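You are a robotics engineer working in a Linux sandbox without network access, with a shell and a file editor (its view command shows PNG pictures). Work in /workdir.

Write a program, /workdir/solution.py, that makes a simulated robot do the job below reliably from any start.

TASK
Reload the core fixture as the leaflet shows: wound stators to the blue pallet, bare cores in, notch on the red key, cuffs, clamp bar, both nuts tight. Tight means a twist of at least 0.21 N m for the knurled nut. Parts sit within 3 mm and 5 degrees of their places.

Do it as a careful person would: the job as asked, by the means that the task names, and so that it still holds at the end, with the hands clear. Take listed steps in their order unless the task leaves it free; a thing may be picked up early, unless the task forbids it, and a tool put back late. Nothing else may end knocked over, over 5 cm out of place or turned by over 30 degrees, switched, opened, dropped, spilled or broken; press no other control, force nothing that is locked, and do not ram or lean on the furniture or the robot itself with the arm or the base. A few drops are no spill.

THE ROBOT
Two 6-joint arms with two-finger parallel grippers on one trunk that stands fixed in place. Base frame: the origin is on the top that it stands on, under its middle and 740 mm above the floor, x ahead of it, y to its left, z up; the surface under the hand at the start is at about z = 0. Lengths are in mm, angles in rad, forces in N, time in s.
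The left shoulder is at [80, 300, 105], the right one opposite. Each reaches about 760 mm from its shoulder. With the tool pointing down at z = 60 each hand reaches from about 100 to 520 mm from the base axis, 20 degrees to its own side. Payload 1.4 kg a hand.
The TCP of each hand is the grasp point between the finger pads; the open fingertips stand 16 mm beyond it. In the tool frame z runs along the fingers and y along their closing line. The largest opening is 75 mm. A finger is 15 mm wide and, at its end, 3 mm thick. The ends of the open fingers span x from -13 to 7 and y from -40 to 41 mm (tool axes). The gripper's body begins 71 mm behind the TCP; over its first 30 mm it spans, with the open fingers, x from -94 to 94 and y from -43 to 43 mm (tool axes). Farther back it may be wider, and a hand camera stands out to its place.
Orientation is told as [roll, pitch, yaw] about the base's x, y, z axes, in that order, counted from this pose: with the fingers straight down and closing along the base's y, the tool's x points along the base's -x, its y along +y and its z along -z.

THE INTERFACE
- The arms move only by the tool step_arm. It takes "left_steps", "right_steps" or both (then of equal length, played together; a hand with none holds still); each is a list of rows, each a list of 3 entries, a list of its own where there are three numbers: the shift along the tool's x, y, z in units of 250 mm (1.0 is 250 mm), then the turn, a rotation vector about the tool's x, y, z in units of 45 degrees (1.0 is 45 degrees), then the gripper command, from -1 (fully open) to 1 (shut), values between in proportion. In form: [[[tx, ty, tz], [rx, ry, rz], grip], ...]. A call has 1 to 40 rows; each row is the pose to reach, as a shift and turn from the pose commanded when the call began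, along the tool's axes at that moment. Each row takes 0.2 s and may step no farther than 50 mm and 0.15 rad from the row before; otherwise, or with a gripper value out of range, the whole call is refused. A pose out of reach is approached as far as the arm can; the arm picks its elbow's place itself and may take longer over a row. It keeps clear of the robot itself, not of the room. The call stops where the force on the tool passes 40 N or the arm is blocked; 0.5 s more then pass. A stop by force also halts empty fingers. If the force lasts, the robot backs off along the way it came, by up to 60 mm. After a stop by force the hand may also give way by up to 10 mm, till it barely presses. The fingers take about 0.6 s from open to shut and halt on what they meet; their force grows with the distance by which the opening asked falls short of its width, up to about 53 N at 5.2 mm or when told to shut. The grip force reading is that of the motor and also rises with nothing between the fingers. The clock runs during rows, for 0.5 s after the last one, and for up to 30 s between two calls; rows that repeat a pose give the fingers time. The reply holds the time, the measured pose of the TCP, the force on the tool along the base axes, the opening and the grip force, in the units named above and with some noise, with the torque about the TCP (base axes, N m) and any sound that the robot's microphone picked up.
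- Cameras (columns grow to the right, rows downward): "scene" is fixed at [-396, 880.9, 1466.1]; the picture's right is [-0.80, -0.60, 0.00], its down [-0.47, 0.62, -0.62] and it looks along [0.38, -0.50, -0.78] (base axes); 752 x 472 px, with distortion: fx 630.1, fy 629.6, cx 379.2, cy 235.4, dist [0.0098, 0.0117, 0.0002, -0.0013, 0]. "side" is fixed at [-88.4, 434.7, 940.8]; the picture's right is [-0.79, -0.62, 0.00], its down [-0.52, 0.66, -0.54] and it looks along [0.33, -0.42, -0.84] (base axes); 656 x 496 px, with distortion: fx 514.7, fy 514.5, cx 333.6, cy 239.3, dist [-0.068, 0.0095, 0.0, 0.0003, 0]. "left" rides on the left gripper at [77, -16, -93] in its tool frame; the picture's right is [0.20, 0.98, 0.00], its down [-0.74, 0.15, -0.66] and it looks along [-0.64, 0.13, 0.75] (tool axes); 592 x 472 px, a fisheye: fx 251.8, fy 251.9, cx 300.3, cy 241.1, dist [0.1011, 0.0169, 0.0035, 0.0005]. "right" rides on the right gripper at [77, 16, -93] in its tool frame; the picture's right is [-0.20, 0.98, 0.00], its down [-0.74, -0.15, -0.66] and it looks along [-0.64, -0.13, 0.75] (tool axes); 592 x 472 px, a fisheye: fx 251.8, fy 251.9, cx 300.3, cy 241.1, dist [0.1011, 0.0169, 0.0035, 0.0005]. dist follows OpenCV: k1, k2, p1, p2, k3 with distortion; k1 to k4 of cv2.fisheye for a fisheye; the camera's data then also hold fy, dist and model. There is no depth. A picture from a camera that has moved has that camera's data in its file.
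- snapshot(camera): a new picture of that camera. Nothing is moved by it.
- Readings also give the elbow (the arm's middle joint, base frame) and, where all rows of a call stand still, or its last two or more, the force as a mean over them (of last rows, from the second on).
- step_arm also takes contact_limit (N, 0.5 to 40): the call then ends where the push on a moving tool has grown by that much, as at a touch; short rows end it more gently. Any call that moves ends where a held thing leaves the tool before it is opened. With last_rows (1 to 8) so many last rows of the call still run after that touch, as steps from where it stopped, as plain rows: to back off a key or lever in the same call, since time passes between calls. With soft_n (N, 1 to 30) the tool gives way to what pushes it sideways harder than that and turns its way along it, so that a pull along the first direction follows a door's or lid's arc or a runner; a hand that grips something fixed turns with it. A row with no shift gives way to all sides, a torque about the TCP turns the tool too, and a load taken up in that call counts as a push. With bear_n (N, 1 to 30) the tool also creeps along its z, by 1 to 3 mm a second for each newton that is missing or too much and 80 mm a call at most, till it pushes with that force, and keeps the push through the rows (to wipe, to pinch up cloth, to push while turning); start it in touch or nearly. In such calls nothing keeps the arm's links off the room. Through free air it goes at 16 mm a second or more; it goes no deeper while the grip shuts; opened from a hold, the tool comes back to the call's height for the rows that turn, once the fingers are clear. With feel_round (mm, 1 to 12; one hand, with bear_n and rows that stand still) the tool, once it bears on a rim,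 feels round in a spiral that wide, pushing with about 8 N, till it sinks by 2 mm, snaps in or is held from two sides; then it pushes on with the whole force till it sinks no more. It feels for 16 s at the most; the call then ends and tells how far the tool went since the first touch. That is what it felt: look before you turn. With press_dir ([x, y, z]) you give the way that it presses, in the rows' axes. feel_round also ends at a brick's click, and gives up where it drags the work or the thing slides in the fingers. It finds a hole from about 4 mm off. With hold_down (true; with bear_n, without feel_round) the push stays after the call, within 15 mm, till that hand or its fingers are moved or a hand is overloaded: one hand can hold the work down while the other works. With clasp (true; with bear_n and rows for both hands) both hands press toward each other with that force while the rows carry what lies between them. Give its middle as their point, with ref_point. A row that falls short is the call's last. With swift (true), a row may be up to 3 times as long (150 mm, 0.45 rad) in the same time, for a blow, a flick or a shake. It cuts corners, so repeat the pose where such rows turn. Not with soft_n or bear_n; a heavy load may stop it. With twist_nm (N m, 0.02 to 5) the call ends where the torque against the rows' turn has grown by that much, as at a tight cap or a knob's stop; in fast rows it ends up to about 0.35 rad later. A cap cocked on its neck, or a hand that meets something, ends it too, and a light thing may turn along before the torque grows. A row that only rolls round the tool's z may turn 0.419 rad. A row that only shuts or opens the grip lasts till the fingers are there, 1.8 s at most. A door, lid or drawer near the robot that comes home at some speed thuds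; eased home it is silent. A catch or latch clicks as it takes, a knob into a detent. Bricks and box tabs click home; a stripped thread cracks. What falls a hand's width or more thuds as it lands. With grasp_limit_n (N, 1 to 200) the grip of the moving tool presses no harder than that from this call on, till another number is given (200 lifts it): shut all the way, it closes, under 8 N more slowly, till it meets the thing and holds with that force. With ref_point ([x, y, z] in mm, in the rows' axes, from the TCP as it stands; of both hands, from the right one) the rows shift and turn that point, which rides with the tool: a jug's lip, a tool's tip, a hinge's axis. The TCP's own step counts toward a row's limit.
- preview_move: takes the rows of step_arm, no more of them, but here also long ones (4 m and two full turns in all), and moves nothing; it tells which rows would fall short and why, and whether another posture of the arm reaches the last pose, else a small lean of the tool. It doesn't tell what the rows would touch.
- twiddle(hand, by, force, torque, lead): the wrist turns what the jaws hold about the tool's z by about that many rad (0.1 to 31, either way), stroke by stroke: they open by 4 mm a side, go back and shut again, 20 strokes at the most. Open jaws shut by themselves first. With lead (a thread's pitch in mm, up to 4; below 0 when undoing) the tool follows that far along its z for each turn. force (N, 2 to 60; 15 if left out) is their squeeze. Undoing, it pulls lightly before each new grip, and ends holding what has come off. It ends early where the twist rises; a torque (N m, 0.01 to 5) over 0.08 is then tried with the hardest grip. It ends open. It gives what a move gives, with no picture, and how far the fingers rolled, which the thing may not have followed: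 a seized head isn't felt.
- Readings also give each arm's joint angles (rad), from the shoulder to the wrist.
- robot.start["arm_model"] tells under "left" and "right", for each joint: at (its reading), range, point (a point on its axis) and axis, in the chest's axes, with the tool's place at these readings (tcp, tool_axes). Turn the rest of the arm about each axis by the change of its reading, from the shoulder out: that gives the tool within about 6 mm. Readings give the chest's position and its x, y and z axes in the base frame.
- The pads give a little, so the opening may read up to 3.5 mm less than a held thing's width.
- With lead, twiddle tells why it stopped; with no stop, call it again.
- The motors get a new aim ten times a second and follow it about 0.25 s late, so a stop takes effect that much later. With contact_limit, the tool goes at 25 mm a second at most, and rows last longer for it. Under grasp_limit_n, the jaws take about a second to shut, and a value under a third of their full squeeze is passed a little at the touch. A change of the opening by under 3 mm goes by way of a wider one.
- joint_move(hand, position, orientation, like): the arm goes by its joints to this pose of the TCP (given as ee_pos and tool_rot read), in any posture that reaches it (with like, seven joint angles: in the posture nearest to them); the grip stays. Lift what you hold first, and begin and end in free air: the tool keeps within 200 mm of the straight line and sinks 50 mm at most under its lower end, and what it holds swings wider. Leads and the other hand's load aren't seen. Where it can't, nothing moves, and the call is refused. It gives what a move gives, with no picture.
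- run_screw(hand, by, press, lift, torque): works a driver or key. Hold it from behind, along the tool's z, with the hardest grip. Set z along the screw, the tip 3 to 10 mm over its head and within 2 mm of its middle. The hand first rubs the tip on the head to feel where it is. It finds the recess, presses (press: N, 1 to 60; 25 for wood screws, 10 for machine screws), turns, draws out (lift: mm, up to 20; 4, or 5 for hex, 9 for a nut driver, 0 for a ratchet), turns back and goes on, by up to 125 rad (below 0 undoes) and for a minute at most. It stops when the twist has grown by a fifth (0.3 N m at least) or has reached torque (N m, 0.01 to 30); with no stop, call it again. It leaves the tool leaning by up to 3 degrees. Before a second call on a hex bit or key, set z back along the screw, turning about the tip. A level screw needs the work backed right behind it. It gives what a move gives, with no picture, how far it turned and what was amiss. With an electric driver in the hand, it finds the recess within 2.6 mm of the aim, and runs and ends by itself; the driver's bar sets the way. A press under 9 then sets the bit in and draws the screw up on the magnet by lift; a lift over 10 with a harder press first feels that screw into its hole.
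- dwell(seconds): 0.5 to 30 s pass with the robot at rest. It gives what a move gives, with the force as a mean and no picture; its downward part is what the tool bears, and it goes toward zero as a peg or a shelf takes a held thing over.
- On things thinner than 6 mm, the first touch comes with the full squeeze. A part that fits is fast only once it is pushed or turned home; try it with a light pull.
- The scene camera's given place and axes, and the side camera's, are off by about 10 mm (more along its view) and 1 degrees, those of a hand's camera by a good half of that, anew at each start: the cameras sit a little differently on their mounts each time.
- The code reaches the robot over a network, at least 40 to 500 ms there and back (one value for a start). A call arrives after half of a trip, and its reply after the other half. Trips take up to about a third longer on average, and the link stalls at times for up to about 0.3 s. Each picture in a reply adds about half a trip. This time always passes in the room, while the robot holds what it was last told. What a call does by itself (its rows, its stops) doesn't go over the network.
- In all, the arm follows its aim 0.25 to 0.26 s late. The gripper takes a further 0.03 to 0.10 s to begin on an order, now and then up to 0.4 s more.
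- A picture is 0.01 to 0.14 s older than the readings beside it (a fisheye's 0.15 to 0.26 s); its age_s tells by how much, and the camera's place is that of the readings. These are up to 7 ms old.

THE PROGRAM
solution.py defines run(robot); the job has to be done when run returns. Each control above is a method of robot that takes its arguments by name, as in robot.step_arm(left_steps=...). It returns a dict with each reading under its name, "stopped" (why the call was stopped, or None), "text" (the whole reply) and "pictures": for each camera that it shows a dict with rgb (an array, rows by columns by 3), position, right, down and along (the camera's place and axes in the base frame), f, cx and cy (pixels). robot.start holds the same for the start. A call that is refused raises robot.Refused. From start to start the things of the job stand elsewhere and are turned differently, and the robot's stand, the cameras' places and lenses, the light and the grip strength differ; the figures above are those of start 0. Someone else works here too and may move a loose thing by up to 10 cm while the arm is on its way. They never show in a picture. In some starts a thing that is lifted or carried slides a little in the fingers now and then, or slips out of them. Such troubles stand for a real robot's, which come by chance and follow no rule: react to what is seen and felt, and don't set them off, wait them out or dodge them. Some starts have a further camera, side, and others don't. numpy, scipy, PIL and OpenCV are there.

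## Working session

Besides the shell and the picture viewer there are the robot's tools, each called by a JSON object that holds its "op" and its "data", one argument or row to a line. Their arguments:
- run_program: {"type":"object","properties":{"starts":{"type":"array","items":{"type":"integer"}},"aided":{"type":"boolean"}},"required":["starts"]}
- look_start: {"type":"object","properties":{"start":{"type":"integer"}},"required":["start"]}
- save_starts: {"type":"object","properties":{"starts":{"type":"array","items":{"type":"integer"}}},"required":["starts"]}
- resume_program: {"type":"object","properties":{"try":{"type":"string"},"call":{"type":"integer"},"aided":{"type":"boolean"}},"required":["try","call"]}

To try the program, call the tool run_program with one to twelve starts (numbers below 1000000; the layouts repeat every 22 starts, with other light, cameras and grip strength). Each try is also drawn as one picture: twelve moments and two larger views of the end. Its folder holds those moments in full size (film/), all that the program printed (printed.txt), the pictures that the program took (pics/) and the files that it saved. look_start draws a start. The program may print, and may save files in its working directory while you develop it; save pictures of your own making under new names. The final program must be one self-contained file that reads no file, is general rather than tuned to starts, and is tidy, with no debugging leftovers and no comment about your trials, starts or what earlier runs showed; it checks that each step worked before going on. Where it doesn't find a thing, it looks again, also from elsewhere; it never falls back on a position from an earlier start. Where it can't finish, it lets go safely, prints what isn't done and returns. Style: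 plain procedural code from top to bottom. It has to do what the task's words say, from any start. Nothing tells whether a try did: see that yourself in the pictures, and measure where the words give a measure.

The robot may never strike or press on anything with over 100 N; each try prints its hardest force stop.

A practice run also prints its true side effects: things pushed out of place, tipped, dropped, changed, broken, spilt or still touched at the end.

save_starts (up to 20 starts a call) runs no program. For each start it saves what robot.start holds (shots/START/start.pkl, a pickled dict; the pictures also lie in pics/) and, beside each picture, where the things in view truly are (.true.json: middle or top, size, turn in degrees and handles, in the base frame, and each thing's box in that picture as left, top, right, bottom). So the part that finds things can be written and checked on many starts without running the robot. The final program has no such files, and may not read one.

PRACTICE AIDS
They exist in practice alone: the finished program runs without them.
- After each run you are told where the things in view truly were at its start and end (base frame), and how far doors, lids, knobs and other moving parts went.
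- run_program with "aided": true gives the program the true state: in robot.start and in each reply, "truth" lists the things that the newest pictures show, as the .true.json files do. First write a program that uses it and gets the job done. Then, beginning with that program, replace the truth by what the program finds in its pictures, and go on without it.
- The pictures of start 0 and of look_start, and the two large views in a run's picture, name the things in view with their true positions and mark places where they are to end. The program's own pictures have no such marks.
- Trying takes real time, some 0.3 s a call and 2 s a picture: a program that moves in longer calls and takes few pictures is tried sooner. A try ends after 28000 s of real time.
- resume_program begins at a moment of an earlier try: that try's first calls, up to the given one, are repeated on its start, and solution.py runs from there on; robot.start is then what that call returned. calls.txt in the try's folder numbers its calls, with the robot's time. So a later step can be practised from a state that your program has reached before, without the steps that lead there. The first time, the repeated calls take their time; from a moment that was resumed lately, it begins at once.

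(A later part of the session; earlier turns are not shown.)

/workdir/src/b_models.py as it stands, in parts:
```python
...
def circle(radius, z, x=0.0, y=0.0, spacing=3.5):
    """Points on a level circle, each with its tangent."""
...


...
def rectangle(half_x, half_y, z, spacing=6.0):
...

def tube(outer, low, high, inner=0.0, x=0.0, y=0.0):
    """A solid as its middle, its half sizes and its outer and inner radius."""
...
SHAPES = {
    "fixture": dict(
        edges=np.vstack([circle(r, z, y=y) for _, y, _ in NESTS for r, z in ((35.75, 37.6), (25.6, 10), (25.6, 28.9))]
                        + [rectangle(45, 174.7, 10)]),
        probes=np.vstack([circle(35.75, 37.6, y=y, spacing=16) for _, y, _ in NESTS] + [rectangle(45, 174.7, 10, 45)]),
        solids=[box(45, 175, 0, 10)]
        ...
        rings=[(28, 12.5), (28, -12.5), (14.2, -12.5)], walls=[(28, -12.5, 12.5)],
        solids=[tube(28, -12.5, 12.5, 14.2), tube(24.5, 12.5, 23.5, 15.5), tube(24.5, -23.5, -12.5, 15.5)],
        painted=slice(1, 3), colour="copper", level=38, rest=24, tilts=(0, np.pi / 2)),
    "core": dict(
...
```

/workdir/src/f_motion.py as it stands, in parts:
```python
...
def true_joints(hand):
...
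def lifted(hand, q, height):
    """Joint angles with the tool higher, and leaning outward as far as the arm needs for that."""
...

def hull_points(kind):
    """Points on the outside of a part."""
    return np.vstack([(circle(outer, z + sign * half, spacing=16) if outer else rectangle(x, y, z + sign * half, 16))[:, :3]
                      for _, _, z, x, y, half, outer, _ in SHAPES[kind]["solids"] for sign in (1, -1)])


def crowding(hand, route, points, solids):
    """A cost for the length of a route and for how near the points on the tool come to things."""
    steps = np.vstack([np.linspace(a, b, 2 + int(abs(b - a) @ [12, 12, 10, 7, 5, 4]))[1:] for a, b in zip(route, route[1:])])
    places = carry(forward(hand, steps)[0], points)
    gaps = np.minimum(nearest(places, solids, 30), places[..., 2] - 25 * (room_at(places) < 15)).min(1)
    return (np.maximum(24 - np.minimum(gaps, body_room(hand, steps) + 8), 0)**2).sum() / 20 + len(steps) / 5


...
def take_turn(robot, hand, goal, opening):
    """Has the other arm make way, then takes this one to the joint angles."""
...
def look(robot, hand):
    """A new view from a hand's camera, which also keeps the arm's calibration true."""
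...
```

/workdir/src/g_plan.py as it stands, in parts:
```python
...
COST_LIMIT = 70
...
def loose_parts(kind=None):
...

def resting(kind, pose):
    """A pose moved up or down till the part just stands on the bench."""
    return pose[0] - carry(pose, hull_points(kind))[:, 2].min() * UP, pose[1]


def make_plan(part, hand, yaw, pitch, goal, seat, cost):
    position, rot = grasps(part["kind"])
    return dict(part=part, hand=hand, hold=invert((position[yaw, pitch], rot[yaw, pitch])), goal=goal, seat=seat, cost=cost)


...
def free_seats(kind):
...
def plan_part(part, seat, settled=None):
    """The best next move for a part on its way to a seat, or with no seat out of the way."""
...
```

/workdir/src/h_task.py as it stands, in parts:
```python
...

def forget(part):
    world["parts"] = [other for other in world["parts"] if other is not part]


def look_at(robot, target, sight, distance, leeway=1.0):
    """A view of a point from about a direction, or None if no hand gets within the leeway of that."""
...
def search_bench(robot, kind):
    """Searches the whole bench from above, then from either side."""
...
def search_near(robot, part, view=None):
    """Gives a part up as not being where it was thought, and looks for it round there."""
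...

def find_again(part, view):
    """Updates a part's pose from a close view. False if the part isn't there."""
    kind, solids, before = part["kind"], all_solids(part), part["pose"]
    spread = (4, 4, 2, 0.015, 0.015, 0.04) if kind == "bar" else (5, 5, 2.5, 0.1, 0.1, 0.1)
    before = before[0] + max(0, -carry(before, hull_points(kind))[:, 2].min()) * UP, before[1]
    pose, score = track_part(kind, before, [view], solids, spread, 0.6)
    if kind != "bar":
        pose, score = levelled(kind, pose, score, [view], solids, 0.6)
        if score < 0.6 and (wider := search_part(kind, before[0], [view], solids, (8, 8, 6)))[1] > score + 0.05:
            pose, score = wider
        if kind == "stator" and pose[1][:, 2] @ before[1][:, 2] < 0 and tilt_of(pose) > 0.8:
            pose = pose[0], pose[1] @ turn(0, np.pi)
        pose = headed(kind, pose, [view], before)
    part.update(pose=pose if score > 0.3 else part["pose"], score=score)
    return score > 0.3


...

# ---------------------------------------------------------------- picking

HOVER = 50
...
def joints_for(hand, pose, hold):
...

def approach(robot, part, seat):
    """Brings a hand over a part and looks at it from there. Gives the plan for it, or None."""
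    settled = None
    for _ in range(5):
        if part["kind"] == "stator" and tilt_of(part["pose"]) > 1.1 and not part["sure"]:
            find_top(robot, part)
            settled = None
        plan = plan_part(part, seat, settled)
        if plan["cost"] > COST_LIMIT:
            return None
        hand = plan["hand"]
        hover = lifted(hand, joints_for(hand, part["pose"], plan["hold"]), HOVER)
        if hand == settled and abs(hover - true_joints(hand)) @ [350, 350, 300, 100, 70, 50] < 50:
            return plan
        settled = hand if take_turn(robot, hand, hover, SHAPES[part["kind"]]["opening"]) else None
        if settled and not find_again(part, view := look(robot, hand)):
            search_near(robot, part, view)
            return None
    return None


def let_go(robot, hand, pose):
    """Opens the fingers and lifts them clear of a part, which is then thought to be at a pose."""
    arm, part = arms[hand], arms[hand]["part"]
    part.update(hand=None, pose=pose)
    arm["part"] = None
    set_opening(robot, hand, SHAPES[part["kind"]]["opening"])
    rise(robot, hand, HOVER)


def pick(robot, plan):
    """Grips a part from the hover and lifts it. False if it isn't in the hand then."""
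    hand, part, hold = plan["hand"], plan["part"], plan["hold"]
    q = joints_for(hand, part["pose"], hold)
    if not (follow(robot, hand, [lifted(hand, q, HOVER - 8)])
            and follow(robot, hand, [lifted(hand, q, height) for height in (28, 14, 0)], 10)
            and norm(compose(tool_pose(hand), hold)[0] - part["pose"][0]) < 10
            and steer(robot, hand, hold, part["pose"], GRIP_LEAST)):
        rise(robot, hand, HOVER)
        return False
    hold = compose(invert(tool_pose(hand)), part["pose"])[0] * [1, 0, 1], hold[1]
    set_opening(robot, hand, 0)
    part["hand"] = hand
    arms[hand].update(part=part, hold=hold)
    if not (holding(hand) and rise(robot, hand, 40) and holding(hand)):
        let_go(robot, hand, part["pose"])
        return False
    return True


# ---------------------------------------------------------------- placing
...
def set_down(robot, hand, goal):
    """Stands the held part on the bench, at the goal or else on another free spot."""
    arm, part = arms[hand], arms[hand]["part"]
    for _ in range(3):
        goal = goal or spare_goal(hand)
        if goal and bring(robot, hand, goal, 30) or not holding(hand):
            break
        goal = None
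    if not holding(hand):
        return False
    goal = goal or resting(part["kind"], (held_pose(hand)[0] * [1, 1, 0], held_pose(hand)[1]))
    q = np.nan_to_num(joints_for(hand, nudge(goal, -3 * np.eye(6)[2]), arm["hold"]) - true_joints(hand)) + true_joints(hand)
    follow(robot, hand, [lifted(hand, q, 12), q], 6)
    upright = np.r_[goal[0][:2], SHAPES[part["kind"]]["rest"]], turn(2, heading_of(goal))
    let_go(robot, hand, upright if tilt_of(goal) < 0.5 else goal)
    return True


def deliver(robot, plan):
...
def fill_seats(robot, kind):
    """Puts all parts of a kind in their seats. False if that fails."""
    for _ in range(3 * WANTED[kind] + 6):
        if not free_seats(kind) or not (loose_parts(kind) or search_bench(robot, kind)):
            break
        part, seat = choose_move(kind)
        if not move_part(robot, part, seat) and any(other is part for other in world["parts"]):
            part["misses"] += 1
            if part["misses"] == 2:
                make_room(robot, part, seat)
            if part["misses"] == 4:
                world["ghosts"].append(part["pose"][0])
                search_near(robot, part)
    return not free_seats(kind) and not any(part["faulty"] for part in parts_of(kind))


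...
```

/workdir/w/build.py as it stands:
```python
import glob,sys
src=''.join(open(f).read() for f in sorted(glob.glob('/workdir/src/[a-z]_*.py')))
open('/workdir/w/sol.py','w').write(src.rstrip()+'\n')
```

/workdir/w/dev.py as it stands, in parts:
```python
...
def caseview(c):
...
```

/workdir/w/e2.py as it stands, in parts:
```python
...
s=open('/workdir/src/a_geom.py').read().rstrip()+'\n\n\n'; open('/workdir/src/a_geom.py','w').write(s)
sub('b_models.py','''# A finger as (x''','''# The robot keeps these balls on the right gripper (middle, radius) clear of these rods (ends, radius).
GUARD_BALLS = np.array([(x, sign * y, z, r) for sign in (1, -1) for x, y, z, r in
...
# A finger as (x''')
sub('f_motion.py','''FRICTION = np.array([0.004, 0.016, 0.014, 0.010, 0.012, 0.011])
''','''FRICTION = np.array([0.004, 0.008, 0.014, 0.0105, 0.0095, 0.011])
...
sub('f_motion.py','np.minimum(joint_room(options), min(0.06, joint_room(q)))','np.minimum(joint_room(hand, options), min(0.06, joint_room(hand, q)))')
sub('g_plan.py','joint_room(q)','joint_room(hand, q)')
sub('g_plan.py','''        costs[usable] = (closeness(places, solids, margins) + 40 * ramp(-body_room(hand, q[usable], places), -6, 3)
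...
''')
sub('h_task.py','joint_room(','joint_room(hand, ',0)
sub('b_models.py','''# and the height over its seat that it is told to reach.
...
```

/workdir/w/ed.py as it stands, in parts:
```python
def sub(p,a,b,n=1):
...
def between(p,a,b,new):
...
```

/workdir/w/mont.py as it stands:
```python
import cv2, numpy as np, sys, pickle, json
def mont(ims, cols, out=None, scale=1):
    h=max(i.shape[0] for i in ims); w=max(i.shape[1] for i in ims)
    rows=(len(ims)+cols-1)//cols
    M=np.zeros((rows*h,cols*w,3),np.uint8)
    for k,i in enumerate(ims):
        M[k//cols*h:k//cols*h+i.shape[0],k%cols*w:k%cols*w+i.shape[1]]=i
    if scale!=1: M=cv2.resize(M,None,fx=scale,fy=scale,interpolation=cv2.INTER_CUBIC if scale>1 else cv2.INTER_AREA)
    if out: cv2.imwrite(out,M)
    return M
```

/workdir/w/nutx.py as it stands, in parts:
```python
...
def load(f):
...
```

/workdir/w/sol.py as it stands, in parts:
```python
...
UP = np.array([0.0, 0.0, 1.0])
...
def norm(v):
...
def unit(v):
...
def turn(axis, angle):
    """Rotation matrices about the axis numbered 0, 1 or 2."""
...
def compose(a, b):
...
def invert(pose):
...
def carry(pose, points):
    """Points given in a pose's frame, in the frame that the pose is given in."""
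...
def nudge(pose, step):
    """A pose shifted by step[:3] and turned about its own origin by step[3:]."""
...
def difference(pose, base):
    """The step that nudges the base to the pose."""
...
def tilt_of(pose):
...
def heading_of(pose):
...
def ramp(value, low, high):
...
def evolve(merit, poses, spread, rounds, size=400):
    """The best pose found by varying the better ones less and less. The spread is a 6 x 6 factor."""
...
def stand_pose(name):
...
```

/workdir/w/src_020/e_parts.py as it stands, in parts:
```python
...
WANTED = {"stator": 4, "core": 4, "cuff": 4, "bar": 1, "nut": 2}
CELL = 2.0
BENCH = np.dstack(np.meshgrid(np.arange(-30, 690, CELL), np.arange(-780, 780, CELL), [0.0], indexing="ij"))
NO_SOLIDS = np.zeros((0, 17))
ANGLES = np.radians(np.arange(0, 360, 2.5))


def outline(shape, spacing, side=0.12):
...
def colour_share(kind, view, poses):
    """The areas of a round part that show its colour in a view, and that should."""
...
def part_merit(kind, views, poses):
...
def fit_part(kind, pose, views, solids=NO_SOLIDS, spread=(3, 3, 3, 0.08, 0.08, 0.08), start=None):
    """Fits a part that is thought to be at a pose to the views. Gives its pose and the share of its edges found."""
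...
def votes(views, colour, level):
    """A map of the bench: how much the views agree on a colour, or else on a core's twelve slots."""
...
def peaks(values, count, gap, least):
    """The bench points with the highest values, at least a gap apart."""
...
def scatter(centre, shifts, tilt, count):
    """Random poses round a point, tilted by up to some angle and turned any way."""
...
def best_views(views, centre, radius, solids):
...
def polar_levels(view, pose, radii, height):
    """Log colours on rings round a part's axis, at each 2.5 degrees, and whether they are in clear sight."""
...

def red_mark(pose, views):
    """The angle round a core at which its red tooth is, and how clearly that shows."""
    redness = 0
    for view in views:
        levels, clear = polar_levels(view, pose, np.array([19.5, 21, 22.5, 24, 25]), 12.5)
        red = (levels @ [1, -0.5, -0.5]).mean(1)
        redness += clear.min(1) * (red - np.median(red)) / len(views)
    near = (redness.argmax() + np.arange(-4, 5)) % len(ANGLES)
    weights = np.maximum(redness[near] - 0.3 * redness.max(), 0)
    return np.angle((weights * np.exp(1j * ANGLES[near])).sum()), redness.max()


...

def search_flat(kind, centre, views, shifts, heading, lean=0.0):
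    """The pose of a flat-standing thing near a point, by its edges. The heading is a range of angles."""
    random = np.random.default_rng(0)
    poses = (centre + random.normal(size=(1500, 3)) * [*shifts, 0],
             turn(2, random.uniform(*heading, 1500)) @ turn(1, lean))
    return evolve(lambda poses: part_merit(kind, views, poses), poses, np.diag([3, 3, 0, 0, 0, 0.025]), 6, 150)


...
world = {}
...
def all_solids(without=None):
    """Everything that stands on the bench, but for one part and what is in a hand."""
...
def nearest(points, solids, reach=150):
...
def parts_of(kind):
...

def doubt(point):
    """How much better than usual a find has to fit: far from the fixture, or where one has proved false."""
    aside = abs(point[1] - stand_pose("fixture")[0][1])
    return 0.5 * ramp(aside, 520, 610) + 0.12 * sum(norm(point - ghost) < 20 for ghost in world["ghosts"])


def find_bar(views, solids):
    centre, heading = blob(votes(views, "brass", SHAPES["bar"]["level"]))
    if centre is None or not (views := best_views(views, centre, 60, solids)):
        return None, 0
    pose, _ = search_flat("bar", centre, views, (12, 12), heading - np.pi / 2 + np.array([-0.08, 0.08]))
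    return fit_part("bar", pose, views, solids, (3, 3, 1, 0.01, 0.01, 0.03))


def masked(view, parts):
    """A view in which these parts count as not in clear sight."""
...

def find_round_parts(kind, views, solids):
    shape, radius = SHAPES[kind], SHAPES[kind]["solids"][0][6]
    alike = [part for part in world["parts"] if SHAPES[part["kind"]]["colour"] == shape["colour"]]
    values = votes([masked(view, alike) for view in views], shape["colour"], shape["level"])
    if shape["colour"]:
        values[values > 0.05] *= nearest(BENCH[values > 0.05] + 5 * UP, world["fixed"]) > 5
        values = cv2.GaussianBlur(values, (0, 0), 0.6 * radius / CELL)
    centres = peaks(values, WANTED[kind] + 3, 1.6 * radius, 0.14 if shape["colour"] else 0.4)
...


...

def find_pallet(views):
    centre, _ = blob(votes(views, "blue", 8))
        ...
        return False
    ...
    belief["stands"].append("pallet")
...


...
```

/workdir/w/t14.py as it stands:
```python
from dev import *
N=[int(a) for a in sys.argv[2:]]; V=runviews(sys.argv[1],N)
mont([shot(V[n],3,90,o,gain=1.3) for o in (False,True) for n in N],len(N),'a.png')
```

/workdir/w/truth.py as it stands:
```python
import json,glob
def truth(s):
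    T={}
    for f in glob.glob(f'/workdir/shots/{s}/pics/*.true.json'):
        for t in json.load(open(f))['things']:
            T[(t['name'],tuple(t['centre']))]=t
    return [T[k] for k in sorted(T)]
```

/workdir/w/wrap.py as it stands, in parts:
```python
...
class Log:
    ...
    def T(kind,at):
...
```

```bash
cd /workdir/w; cp -r ../src src_021pre; cat > e1.py <<'E'
from ed import *
# shapes
sub('b_models.py','tube(24.5, -23.5, -12.5, 15.5)],\n        painted=slice(1, 3), colour="copper", level=38, rest=24,','tube(24.5, -24, -12.5, 15.5)],\n        painted=slice(1, 3), colour="copper", level=38, rest=24,')
between('e_parts.py','def red_mark(','def search_flat(','''def shows_top(pose, view):
    """How squarely a view faces a part's top, from -1 to 1."""
    return unit(view["pose"][0] - pose[0]) @ pose[1][:, 2]


def upended(pose):
    return pose[0], pose[1] * [1, -1, -1]


def red_mark(pose, views):
    """The angle round a core's top at which its red tooth is, and how clearly that shows."""
    redness = 0 * ANGLES
    for view in views:
        levels, clear = polar_levels(view, pose, np.array([19.5, 21, 22.5, 24, 25]), 12.5)
        red = (levels @ [1, -0.5, -0.5]).mean(1)
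        redness += (shows_top(pose, view) > 0.2) * clear.min(1) * (red - np.median(red)) / len(views)
    near = (redness.argmax() + np.arange(-4, 5)) % len(ANGLES)
    weights = np.maximum(redness[near] - 0.3 * redness.max(), 0)
    return np.angle((weights * np.exp(1j * ANGLES[near])).sum()), redness.max()


def lead_marks(pose, view):
    """How clearly the arc of coloured leads shows on a stator's top."""
    levels, clear = polar_levels(view, pose, np.arange(14.5, 26, 0.5), 23.5)
    green = levels @ [-1, 2, -1]
    ridge = green[:, 5:-5] - np.maximum(green[:, :-10], green[:, 10:])
    return median_filter(ridge * clear[:, 5:-5], (25, 1), mode="wrap").max()


def quality(kind, pose, views, edges, least=0.0):
    """From 0 to 1: how well a fitted part agrees with the views. Missing colour lowers it, down to a least share."""
    if kind == "bar":
        return edges
    if kind == "core":
        return edges * (0.6 + 0.4 * ramp(max(red_mark(end, views)[1] for end in (pose, upended(pose))), 0.04, 0.12))
    coloured, whole = np.sum([colour_share(kind, view, pose) for view in views], 0)
    return edges * np.clip(coloured / (0.65 * whole + 1e-9), least, 1)


def headed(kind, pose, views, before):
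    """A round part's pose turned about its axis: x at a core's red tooth if that shows, else as it was before."""
    if kind == "core" and (mark := red_mark(pose, views))[1] > MARKED:
        return pose[0], pose[1] @ turn(2, mark[0])
    return pose if kind == "bar" else (pose[0], pose[1] @ turn(2, heading_of(compose(invert(pose), before))))


def hull_points(kind):
    """Points on the outside of a part."""
    return np.vstack([(circle(outer, z + sign * half, spacing=16) if outer else rectangle(x, y, z + sign * half, 16))[:, :3]
                      for _, _, z, x, y, half, outer, _ in SHAPES[kind]["solids"] for sign in (1, -1)])


def lowest(kind, poses):
    """How high a part's lowest point is in one or many poses."""
    return poses[0][..., 2] + (poses[1][..., 2, :] @ hull_points(kind).T).min(-1)


def resting(kind, pose):
    """A pose moved up or down till the part just stands on the bench."""
    return pose[0] - lowest(kind, pose) * UP, pose[1]


def fit_resting(kind, centre, tilt, views, solids):
    """Fits a round part that rests on the bench at a tilt, where a point appears to be."""
    eye, random = views[0]["pose"][0], np.random.default_rng(0)
    height = resting(kind, (centre, turn(1, tilt)))[0][2] + 0.5
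    centre = eye + (centre - eye) * (eye[2] - height) / (eye[2] - centre[2])
    count = int(200 + 600 * np.sin(tilt))
    poses = centre + random.normal(size=(count, 3)) * [3, 3, 1], turn(2, random.uniform(0, 2 * np.pi, count)) @ turn(1, tilt)
    start, _ = evolve(lambda poses: part_merit(kind, views, poses), poses, np.diag([1.2, 1.2, 0.5, 0, 0, 0.12]), 4, 80)
    return fit_part(kind, (centre, start[1]), views, solids, (9, 9, 1.5, 0.004, 0.004, 0.1), start)


def rested(kind, pose, score, views, solids, least):
    """A round part's pose and its score, or those of a way to rest on the bench that fits the views as well."""
    best = score, pose, score
    for tilt in SHAPES[kind]["tilts"] if lowest(kind, pose) < 9 else ():
        if abs(tilt - tilt_of(best[1])) < 0.4 or best[2] < 0.6 or tilt_of(best[1]) > 0.4:
            found, edges = fit_resting(kind, pose[0], tilt, views, solids)
            fit = quality(kind, found, views, edges, least)
            best = max(best, (fit + (-0.03 if tilt else 0.06), found, fit), key=lambda option: option[0])
    return best[1], max(score, best[2])


def search_part(kind, centre, views, solids, shifts=(4, 4, 5)):
    """The pose of a round part near a point, and how well it fits."""
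    views = best_views(views, centre, SHAPES[kind]["solids"][0][6], solids)
    if not views:
        return None, 0

    def merit(poses):
        return part_merit(kind, views, poses) + len(views) * np.minimum(lowest(kind, poses) + 2, 0)

    poses = scatter(centre, shifts, {"stator": 1.6, "core": 0.5}.get(kind, 0.7), 1000)
    pose, _ = evolve(merit, poses, np.diag([2.5, 2.5, 3, 0.15, 0.15, 0.15]), 8, 200)
    pose, edges = fit_part(kind, pose, views, solids)
    pose, score = rested(kind, pose, quality(kind, pose, views, edges), views, solids, 0)
    return headed(kind, pose, views, pose), score


def track_part(kind, pose, views, solids, spread, least):
    """The pose of a part near where it is thought to be, and how well it fits."""
    spread = np.array(spread, float)

    def merit(poses):
        return part_merit(kind, views, poses) - 0.4 * ((difference(poses, pose) / spread)**2).sum(1)

    steps = np.random.default_rng(0).normal(size=(600, 6)) * spread
    start, _ = evolve(merit, nudge(pose, steps), np.diag(spread / 2), 6, 150)
    found, edges = fit_part(kind, pose, views, solids, spread, start)
    return headed(kind, found, views, pose), quality(kind, found, views, edges, least)


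''')
sub('e_parts.py','ANGLES = np.radians(np.arange(0, 360, 2.5))\n','ANGLES = np.radians(np.arange(0, 360, 2.5))\nMARKED, BLANK = 0.14, 0.08\n')
between('f_motion.py','def hull_points(','def crowding(','')
between('g_plan.py','def resting(','def make_plan(','')
between('e_parts.py','def doubt(','def find_bar(','''def doubt(kind, pose):
    """How much better than usual a find has to fit: far from the fixture, sunk into something, or where one proved false."""
    aside = abs(pose[0][1] - stand_pose("fixture")[0][1])
    sunk = -min(lowest(kind, pose), nearest(carry(pose, hull_points(kind)), all_solids()).min())
    return (0.5 * ramp(aside, 520, 610) + 0.25 * ramp(sunk, 4, 12)
            + 0.12 * sum(norm(pose[0] - ghost) < 20 for ghost in world["ghosts"]))


''')
between('e_parts.py','def find_round_parts(','def find_pallet(','''def perches(kind, centre, views, solids):
    """A point over the bench and, for a single view, those before it at which a part may lie on top of something."""
    ray = views[0]["pose"][0] - centre
    line = centre + np.arange(0, 80, 15)[:, None] * ray / ray[2]
    touching = nearest(line[:, None] + hull_points(kind) - 10 * UP, solids).min(1) < 0
    return line[:1 + (len(views) == 1) * (touching * np.arange(len(line))).max()]


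def find_round_parts(kind, views, solids):
    shape, radius = SHAPES[kind], SHAPES[kind]["solids"][0][6]
    alike = [part for part in world["parts"] if SHAPES[part["kind"]]["colour"] == shape["colour"]]
    values = votes([masked(view, alike) for view in views], shape["colour"], shape["level"])
    if shape["colour"]:
        values[values > 0.05] *= nearest(BENCH[values > 0.05] + 5 * UP, world["fixed"]) > 5
        values = cv2.GaussianBlur(values, (0, 0), 0.6 * radius / CELL)
    centres = [centre + (shape["rest"] + 4) * UP
               for centre in peaks(values, WANTED[kind] + 3, 1.6 * radius, 0.14 if shape["colour"] else 0.4)
               if all(norm((centre - part["pose"][0])[:2]) > 1.3 * radius for part in parts_of(kind))]
    return [[search_part(kind, point, views, solids) for point in perches(kind, centre, views, solids)] for centre in centres]


def discover(kind, views):
    """Adds the parts of a kind that the views show and that aren't known yet."""
    found = [[find_bar(views, all_solids())]] if kind == "bar" else find_round_parts(kind, views, all_solids())
    best = [max([(score - doubt(kind, pose) if pose else 0, pose) for pose, score in fits], key=lambda fit: fit[0])
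            for fits in found]
    for score, pose in sorted(best, key=lambda fit: -fit[0]):
        if score > 0.3 and len(parts_of(kind)) < WANTED[kind] and all(
                norm(pose[0] - part["pose"][0]) > 0.65 * SHAPES[kind]["width"] for part in parts_of(kind)):
            world["parts"].append(dict(kind=kind, pose=pose, score=score, seat=None, hand=None, misses=0, certainty=0,
                                       faulty=False))


''')
between('h_task.py','def find_again(','# ---------------------------------------------------------------- picking','''def weigh_ends(part, pose, view):
    """Counts what a view tells about which end of a stator or a core is its top. Gives the pose with that end as z."""
    pose = pose if pose[1][:, 2] @ part["pose"][1][:, 2] > 0 else upended(pose)
    side = shows_top(pose, view)
    end = pose if side > 0 else upended(pose)
    if abs(side) > 0.5:
        mark = lead_marks(end, view) if part["kind"] == "stator" else red_mark(end, [view])[1]
        part["certainty"] += np.sign(side) * (CERTAIN * (mark > MARKED) - (mark < BLANK))
    if part["certainty"] < 0:
        pose, part["certainty"] = upended(pose), -part["certainty"]
    return pose


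def find_again(part, view):
    """Updates a part's pose from a close view, and how certain it is which way up it is. False if the part isn't there."""
    kind, solids, before = part["kind"], all_solids(part), part["pose"]
    spread = (4, 4, 2, 0.015, 0.015, 0.04) if kind == "bar" else (5, 5, 2.5, 0.1, 0.1, 0.1)
    before = before[0] - min(0, lowest(kind, before)) * UP, before[1]
    pose, score = track_part(kind, before, [view], solids, spread, 0.6)
    if kind != "bar":
        pose, score = rested(kind, pose, score, [view], solids, 0.6)
        if score < 0.6 and (wider := search_part(kind, before[0], [view], solids, (8, 8, 6)))[1] > score + 0.05:
            pose, score = wider
    part["score"] = score
    if score < 0.3:
        return False
    agreement = pose[1][:, 2] @ before[1][:, 2]
    if kind in ("stator", "core"):
        part["certainty"] *= abs(agreement) > 0.8
        pose = weigh_ends(part, pose, view)
    else:
        part["certainty"] = part["certainty"] * (agreement > 0.8) + (CERTAIN if tilt_of(pose) < 0.4 else CERTAIN / 2)
    part["pose"] = headed(kind, pose, [view], before)
    return True


def find_top(robot, part):
    """Looks at a part from several sides, and at both its ends if it lies, till it is certain which way up it is."""
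    sight = -part["pose"][1][:, 2]
    for bearing in (0, 2.1, 4.2, 1):
        if part["certainty"] < CERTAIN:
            axis = part["pose"][1][:, 2] * [1, 1, 0]
            sight = np.copysign(1, -axis @ sight) * axis + 0.8 * UP + 0.25 * turn(2, bearing)[:, 0]
            if view := look_at(robot, part["pose"][0], sight, 180, 0.5):
                find_again(part, view)
    part["certainty"] = CERTAIN


def check_on(robot, hand, part):
    """Looks at a part from over it. If it isn't there, looks for it elsewhere and gives False."""
    view = look(robot, hand)
    if find_again(part, view):
        return True
    search_near(robot, part, view)
    return False


''')
sub('h_task.py','def forget(part):','CERTAIN = 3\n\n\ndef forget(part):')
between('h_task.py','def approach(','def let_go(','''def approach(robot, part, seat):
    """Brings a hand over a part and looks at it from there. Gives the plan for it, or None."""
    settled = None
    for _ in range(6):
        if part["certainty"] < CERTAIN and (settled or tilt_of(part["pose"]) > 1.1):
            find_top(robot, part)
            settled = None
        plan = plan_part(part, seat, settled)
        if plan["cost"] > COST_LIMIT:
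            return None
        hand = plan["hand"]
        hover = lifted(hand, joints_for(hand, part["pose"], plan["hold"]), HOVER)
        if hand == settled and abs(hover - true_joints(hand)) @ [350, 350, 300, 100, 70, 50] < 50:
            return plan
        settled = hand if take_turn(robot, hand, hover, SHAPES[part["kind"]]["opening"]) else None
        if settled and not check_on(robot, hand, part):
            return None
    return None


''')
sub('h_task.py','    part.update(hand=None, pose=pose)\n','    part.update(hand=None, pose=pose, certainty=0)\n')
sub('h_task.py','''        let_go(robot, hand, part["pose"])
        return False
    return True
''','''        let_go(robot, hand, part["pose"])
        check_on(robot, hand, part)
        return False
    return True
''')
sub('h_task.py','''    let_go(robot, hand, upright if tilt_of(goal) < 0.5 else goal)
    return True
''','''    let_go(robot, hand, upright if tilt_of(goal) < 0.5 else goal)
    check_on(robot, hand, part)
    return True
''')
sub('h_task.py','''    for _ in range(3 * WANTED[kind] + 6):
        if not free_seats(kind) or not (loose_parts(kind) or search_bench(robot, kind)):
            break
''','''    for _ in range(3 * WANTED[kind] + 10):
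        if len(parts_of(kind)) < WANTED[kind]:
            search_bench(robot, kind)
        if not loose_parts(kind):
            break
''')
E
python e1.py; python build.py; cat t50.py; cat t54.py | head -30
```

```text
# cache all find_again cases (view, state, truth) of given runs
from dev import *
out=[]
for run in sys.argv[1:]:
    pics={}; tr={}; last=None; room=None
    for r in records(run):
        if r[0]=='call' and r[2]=='snapshot': pics={r[1]:list(r[4]['pictures'].values())[0]}; tr={r[1]:r[4]['truth']}
        if r[0]=='look' and r[1] in pics: last=r
        if r[0]=='fit' and last and r[1]==last[1] and tr.get(r[1]):
            kind,pose,score,held=r[2:]
            if held and kind!='nut': continue
            st=last[4]
            if held:
                belief.update(st['belief']); at=compose(last[3]['tool'],pose)[0]
            else: at=pose[0]
            c=[t for t in tr[r[1]] if NAMES.get(t['name'])==kind]
            if not c or (not held and at[2]>50): continue
            t=min(c,key=lambda t:norm((np.array(t['centre'])-at)*[1,1,.3]))
            if out and out[-1]['run']==run and out[-1]['n']==r[1]: continue
            out.append(dict(run=run,n=r[1],pic=pics[r[1]],meta=last[3],state=st,kind=kind,pose=pose,score=score,held=held,truth=t))
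pickle.dump(out,open('cases.pkl','wb')); print(len(out))
for c in out:
    if c['truth']['tilt']>8 and not c['held']: print(c['run'][-3:],c['n'],c['kind'],'true tilt',c['truth']['tilt'],'z',c['truth']['centre'][2],'fit %.0f z%.0f s%.2f'%(np.degrees(tilt_of(c['pose'])),c['pose'][0][2],c['score']))
from dev import *
np.set_printoptions(precision=0,suppress=True,linewidth=170)
import re
for run in sys.argv[1:]:
    L=open(f'../runs/{run}/trace.txt').read().split('\n')
    N=[(i,int(l[1:l.index(']')])) for i,l in enumerate(L) if 'PICK FAILED' in l]
    C={}; looks={}
    for r in records(run):
        if r[0]=='call': C[r[1]]=r
        if r[0]=='look': looks[r[1]]=r
    for i,n in N:
        j=max(k for k in range(i) if ' find ' in L[k]); m=int(L[j][1:L[j].index(']')]); h=looks[m][2]
        if any('left the tool' in l for l in L[j:i]): continue
        print(run[-3:],re.sub(' +',' ',L[j])[:125]); print('    ',re.sub(' +',' ',' | '.join(L[j+1:i]))[:200])
        print('    ',' '.join('%s F%s'%(np.array(C[k][4][h+'_ee_pos']),np.array(C[k][4][h+'_contact_force'])) for k in range(m+1,min(n,m+4))).replace('.','').replace('  ',' '))
        j=[k for k in range(i,len(L)) if ' find ' in L[k]][0]; print('     next',re.sub(' +',' ',L[j])[:125])
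```

```bash
cd /workdir/w; cat > t61.py <<'E'
# replay find_again on cached cases
from dev import *
C=pickle.load(open(sys.argv[1],'rb')); kinds=sys.argv[2].split(','); import collections
room=np.full(BENCH.shape[:2],99,np.float32); stat=collections.defaultdict(list)
for c in C:
    if c['held'] or c['kind'] not in kinds: continue
    v=caseview(c); world['room']=room; k=c['kind']; t=c['truth']
    P=[p for p in parts_of(k) if not p['hand'] and not p['seat']]
    if not P: continue
    p=min(P,key=lambda p:norm(p['pose'][0]-c['pose'][0]))
    if norm(p['pose'][0]-c['pose'][0])>25: continue
    p['certainty']=0; t0=time.time(); r=find_again(p,v); dt=time.time()-t0
    near=norm((np.array(t['centre'])-p['pose'][0])[:2])<25; tl=np.degrees(tilt_of(p['pose']))
    stat[k].append((p['score'],dt))
    if (near and (not r or abs(tl-t['tilt'])>6 or p['certainty']<3 or abs(p['pose'][0][2]-t['centre'][2])>3.5)) or (r and not near) or norm(p['pose'][0]-c['pose'][0])>1.5:
        print(c['run'][-3:],c['n'],k,r,'near' if near else 'FAR','s%.2f (was %.2f)'%(p['score'],c['score']),'tilt %.0f true %d'%(tl,t['tilt']),'z %.1f true %d'%(p['pose'][0][2],t['centre'][2]),'cert',p['certainty'],'moved %.1f'%norm(p['pose'][0]-c['pose'][0]))
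for k,s in stat.items(): print(k,len(s),np.percentile(s,[5,50,95],axis=0).T.round(2).tolist())
E
export OPENBLAS_NUM_THREADS=1; (python t61.py cases.pkl stator,nut > o1.txt 2>&1 &  python t61.py cases.pkl core,cuff,bar > o2.txt 2>&1; wait); cat o1.txt o2.txt
```

```text
221 84 stator True near s0.50 (was 0.68) tilt 3 true 0 z 34.9 true 35 cert 3.0 moved 1.5
221 86 stator True near s0.57 (was 0.57) tilt 0 true 0 z 24.8 true 29 cert 3.0 moved 0.1
222 85 stator True near s0.63 (was 0.63) tilt 180 true 180 z 23.8 true 25 cert 1.0 moved 0.0
222 99 stator True near s0.77 (was 0.77) tilt 179 true 180 z 35.1 true 35 cert 1.0 moved 0.1
222 102 stator True near s0.36 (was 0.26) tilt 90 true 90 z 29.6 true 28 cert 3.0 moved 37.2
222 111 stator True near s0.84 (was 0.84) tilt 90 true 90 z 27.2 true 28 cert 1.0 moved 0.0
222 117 stator True near s0.56 (was 0.56) tilt 90 true 90 z 27.1 true 28 cert 0 moved 0.0
224 84 stator True near s0.68 (was 0.68) tilt 0 true 0 z 23.7 true 25 cert 0.0 moved 0.0
225 54 stator True near s0.38 (was 0.61) tilt 5 true 0 z 35.1 true 35 cert 3.0 moved 1.6
225 56 stator True near s0.54 (was 0.54) tilt 60 true 53 z 31.7 true 34 cert 3.0 moved 6.0
225 75 stator True near s0.60 (was 0.64) tilt 0 true 0 z 25.1 true 29 cert 3.0 moved 0.0
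228 334 nut True near s0.72 (was 0.56) tilt 49 true 48 z 11.7 true 12 cert 1.5 moved 5.4
228 337 nut True near s0.69 (was 0.57) tilt 49 true 48 z 12.1 true 12 cert 1.5 moved 3.0
228 383 nut True near s0.52 (was 0.52) tilt 49 true 49 z 12.5 true 12 cert 1.5 moved 4.0
228 386 nut True near s0.63 (was 0.63) tilt 50 true 49 z 11.8 true 12 cert 1.5 moved 0.0
228 399 nut True near s0.55 (was 0.51) tilt 180 true 0 z 9.9 true 9 cert 1.5 moved 2.5
228 401 nut True near s0.61 (was 0.61) tilt 7 true 0 z 9.5 true 9 cert 3 moved 0.0
229 54 stator True near s0.55 (was 0.62) tilt 6 true 0 z 35.2 true 35 cert 3.0 moved 1.6
229 97 stator True near s0.62 (was 0.70) tilt 2 true 0 z 33.5 true 35 cert 3.0 moved 1.5
233 92 stator True near s0.57 (was 0.67) tilt 19 true 0 z 30.0 true 35 cert 3.0 moved 7.9
235 54 stator True near s0.51 (was 0.61) tilt 16 true 0 z 31.3 true 35 cert 3.0 moved 6.9
235 89 stator True near s0.74 (was 0.74) tilt 90 true 90 z 27.0 true 28 cert 1.0 moved 0.0
235 108 stator True near s0.77 (was 0.77) tilt 89 true 90 z 26.9 true 28 cert 1.0 moved 0.0
235 118 stator True near s0.72 (was 0.72) tilt 90 true 90 z 27.4 true 28 cert 1.0 moved 0.0
235 128 stator True near s0.76 (was 0.76) tilt 89 true 90 z 27.1 true 28 cert 1.0 moved 0.0
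236 97 stator True near s0.72 (was 0.72) tilt 103 true 103 z 28.9 true 30 cert 1.0 moved 0.0
236 100 stator True near s0.58 (was 0.57) tilt 75 true 103 z 29.7 true 30 cert 0 moved 0.1
236 132 stator True near s0.52 (was 0.71) tilt 3 true 0 z 34.0 true 35 cert 3.0 moved 2.0
237 83 stator True near s0.41 (was 0.70) tilt 3 true 0 z 34.8 true 35 cert 3.0 moved 1.9
237 100 stator True near s0.65 (was 0.65) tilt 180 true 180 z 24.5 true 29 cert 1.0 moved 0.0
237 114 stator True near s0.73 (was 0.71) tilt 178 true 180 z 21.8 true 25 cert 1.0 moved 0.1
237 126 stator True near s0.59 (was 0.77) tilt 179 true 180 z 35.4 true 35 cert 1.0 moved 0.1
238 54 stator True near s0.60 (was 0.70) tilt 16 true 0 z 31.3 true 35 cert 3.0 moved 5.6
238 72 stator True near s0.46 (was 0.56) tilt 21 true 16 z 32.0 true 30 cert 3.0 moved 12.5
238 74 stator True near s0.58 (was 0.54) tilt 19 true 16 z 29.5 true 30 cert 3.0 moved 3.2
238 76 stator True near s0.57 (was 0.53) tilt 26 true 16 z 30.6 true 30 cert 3.0 moved 4.3
238 78 stator True near s0.57 (was 0.54) tilt 27 true 16 z 29.9 true 30 cert 3.0 moved 1.0
238 94 stator True near s0.57 (was 0.55) tilt 28 true 16 z 31.0 true 30 cert 3.0 moved 0.8
240 83 stator True near s0.54 (was 0.65) tilt 3 true 0 z 34.9 true 35 cert 3.0 moved 1.6
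240 85 stator True near s0.71 (was 0.71) tilt 89 true 90 z 27.2 true 28 cert 1.0 moved 0.0
241 82 stator True near s0.46 (was 0.65) tilt 5 true 0 z 34.8 true 35 cert 3.0 moved 2.0
stator 212 [[0.4, 0.6, 0.74], [0.08, 0.22, 0.58]]
nut 51 [[0.54, 0.76, 0.8], [0.09, 0.1, 0.47]]
220 219 bar True near s0.91 (was 0.91) tilt 0 true 0 z 0.3 true 16 cert 3 moved 0.0
221 275 bar True near s0.90 (was 0.90) tilt 0 true 0 z 1.4 true 16 cert 3 moved 0.0
222 191 core True near s0.53 (was 0.53) tilt 0 true 0 z 13.4 true 17 cert 3.0 moved 0.0
222 300 bar True near s0.91 (was 0.91) tilt 0 true 0 z 1.0 true 16 cert 3 moved 0.0
223 236 cuff True near s0.48 (was 0.21) tilt 6 true 0 z 12.0 true 58 cert 3 moved 38.2
223 263 bar True near s0.91 (was 0.91) tilt 0 true 0 z 0.6 true 16 cert 3 moved 0.0
224 153 core True near s0.57 (was 0.57) tilt 0 true 0 z 11.1 true 13 cert 0 moved 0.1
224 252 bar True near s0.92 (was 0.92) tilt 0 true 0 z 0.2 true 16 cert 3 moved 0.0
225 236 bar True near s0.92 (was 0.92) tilt 0 true 0 z 1.2 true 16 cert 3 moved 0.0
226 210 cuff True FAR s0.33 (was 0.33) tilt 66 true 0 z 22.6 true 58 cert 1.5 moved 0.0
226 215 cuff False near s0.00 (was 0.00) tilt 41 true 0 z 28.9 true 58 cert 0 moved 0.0
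226 232 bar True near s0.91 (was 0.91) tilt 0 true 0 z 0.8 true 16 cert 3 moved 0.0
228 247 bar True near s0.90 (was 0.90) tilt 0 true 0 z 0.8 true 16 cert 3 moved 0.0
229 170 core True near s0.55 (was 0.55) tilt 0 true 0 z 13.3 true 17 cert 3.0 moved 0.0
229 270 bar True near s0.89 (was 0.89) tilt 1 true 0 z 1.7 true 16 cert 3 moved 0.0
230 220 bar True near s0.91 (was 0.91) tilt 0 true 0 z 0.1 true 16 cert 3 moved 0.0
231 226 bar True near s0.91 (was 0.91) tilt 0 true 0 z -0.9 true 16 cert 3 moved 0.0
232 265 bar True near s0.91 (was 0.91) tilt 0 true 0 z 0.2 true 16 cert 3 moved 0.0
233 524 core True FAR s0.60 (was 0.60) tilt 18 true 0 z 29.1 true 43 cert 3.0 moved 0.0
233 526 core True FAR s0.64 (was 0.64) tilt 18 true 0 z 28.7 true 43 cert 3.0 moved 0.0
233 528 core True FAR s0.57 (was 0.57) tilt 15 true 0 z 28.3 true 43 cert 3.0 moved 0.0
234 263 bar True near s0.91 (was 0.91) tilt 0 true 0 z 1.2 true 16 cert 3 moved 0.0
236 490 bar True near s0.88 (was 0.88) tilt 0 true 0 z -0.2 true 16 cert 3 moved 0.0
236 535 bar False near s0.06 (was 0.06) tilt 0 true 10 z 0.0 true 54 cert 0 moved 0.0
236 537 bar True near s0.31 (was 0.31) tilt 0 true 10 z -0.6 true 54 cert 3 moved 0.0
236 542 bar True near s0.31 (was 0.31) tilt 0 true 10 z -0.1 true 54 cert 3 moved 0.0
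236 547 bar True near s0.31 (was 0.31) tilt 0 true 12 z -0.5 true 53 cert 3 moved 0.0
236 552 bar False near s0.26 (was 0.26) tilt 0 true 26 z -0.5 true 50 cert 0 moved 0.0
236 560 bar True near s0.39 (was 0.39) tilt 0 true 28 z -0.2 true 47 cert 3 moved 0.0
237 143 core True FAR s0.55 (was 0.55) tilt 0 true 1 z 10.7 true 13 cert 3.0 moved 0.0
237 267 bar True near s0.92 (was 0.92) tilt 0 true 0 z 0.5 true 16 cert 3 moved 0.0
238 250 bar True near s0.91 (was 0.91) tilt 0 true 0 z 1.0 true 16 cert 3 moved 0.0
239 243 bar True near s0.92 (was 0.92) tilt 0 true 0 z 0.1 true 16 cert 3 moved 0.0
240 245 bar True near s0.91 (was 0.91) tilt 0 true 0 z 1.3 true 16 cert 3 moved 0.0
241 215 bar True near s0.90 (was 0.90) tilt 0 true 0 z 1.1 true 16 cert 3 moved 0.0
241 217 bar True near s0.91 (was 0.91) tilt 0 true 0 z 1.6 true 16 cert 3 moved 0.0
core 201 [[0.45, 0.56, 0.65], [0.07, 0.21, 0.47]]
cuff 104 [[0.17, 0.77, 0.84], [0.11, 0.12, 0.46]]
bar 28 [[0.13, 0.91, 0.92], [0.06, 0.06, 0.09]]
```

```bash
cd /workdir/w; python t14.py 020_start238 72 74 76 94; cp a.png b.png; python t14.py 017_start228 334 383 399 401
```

```text
(no output)
```

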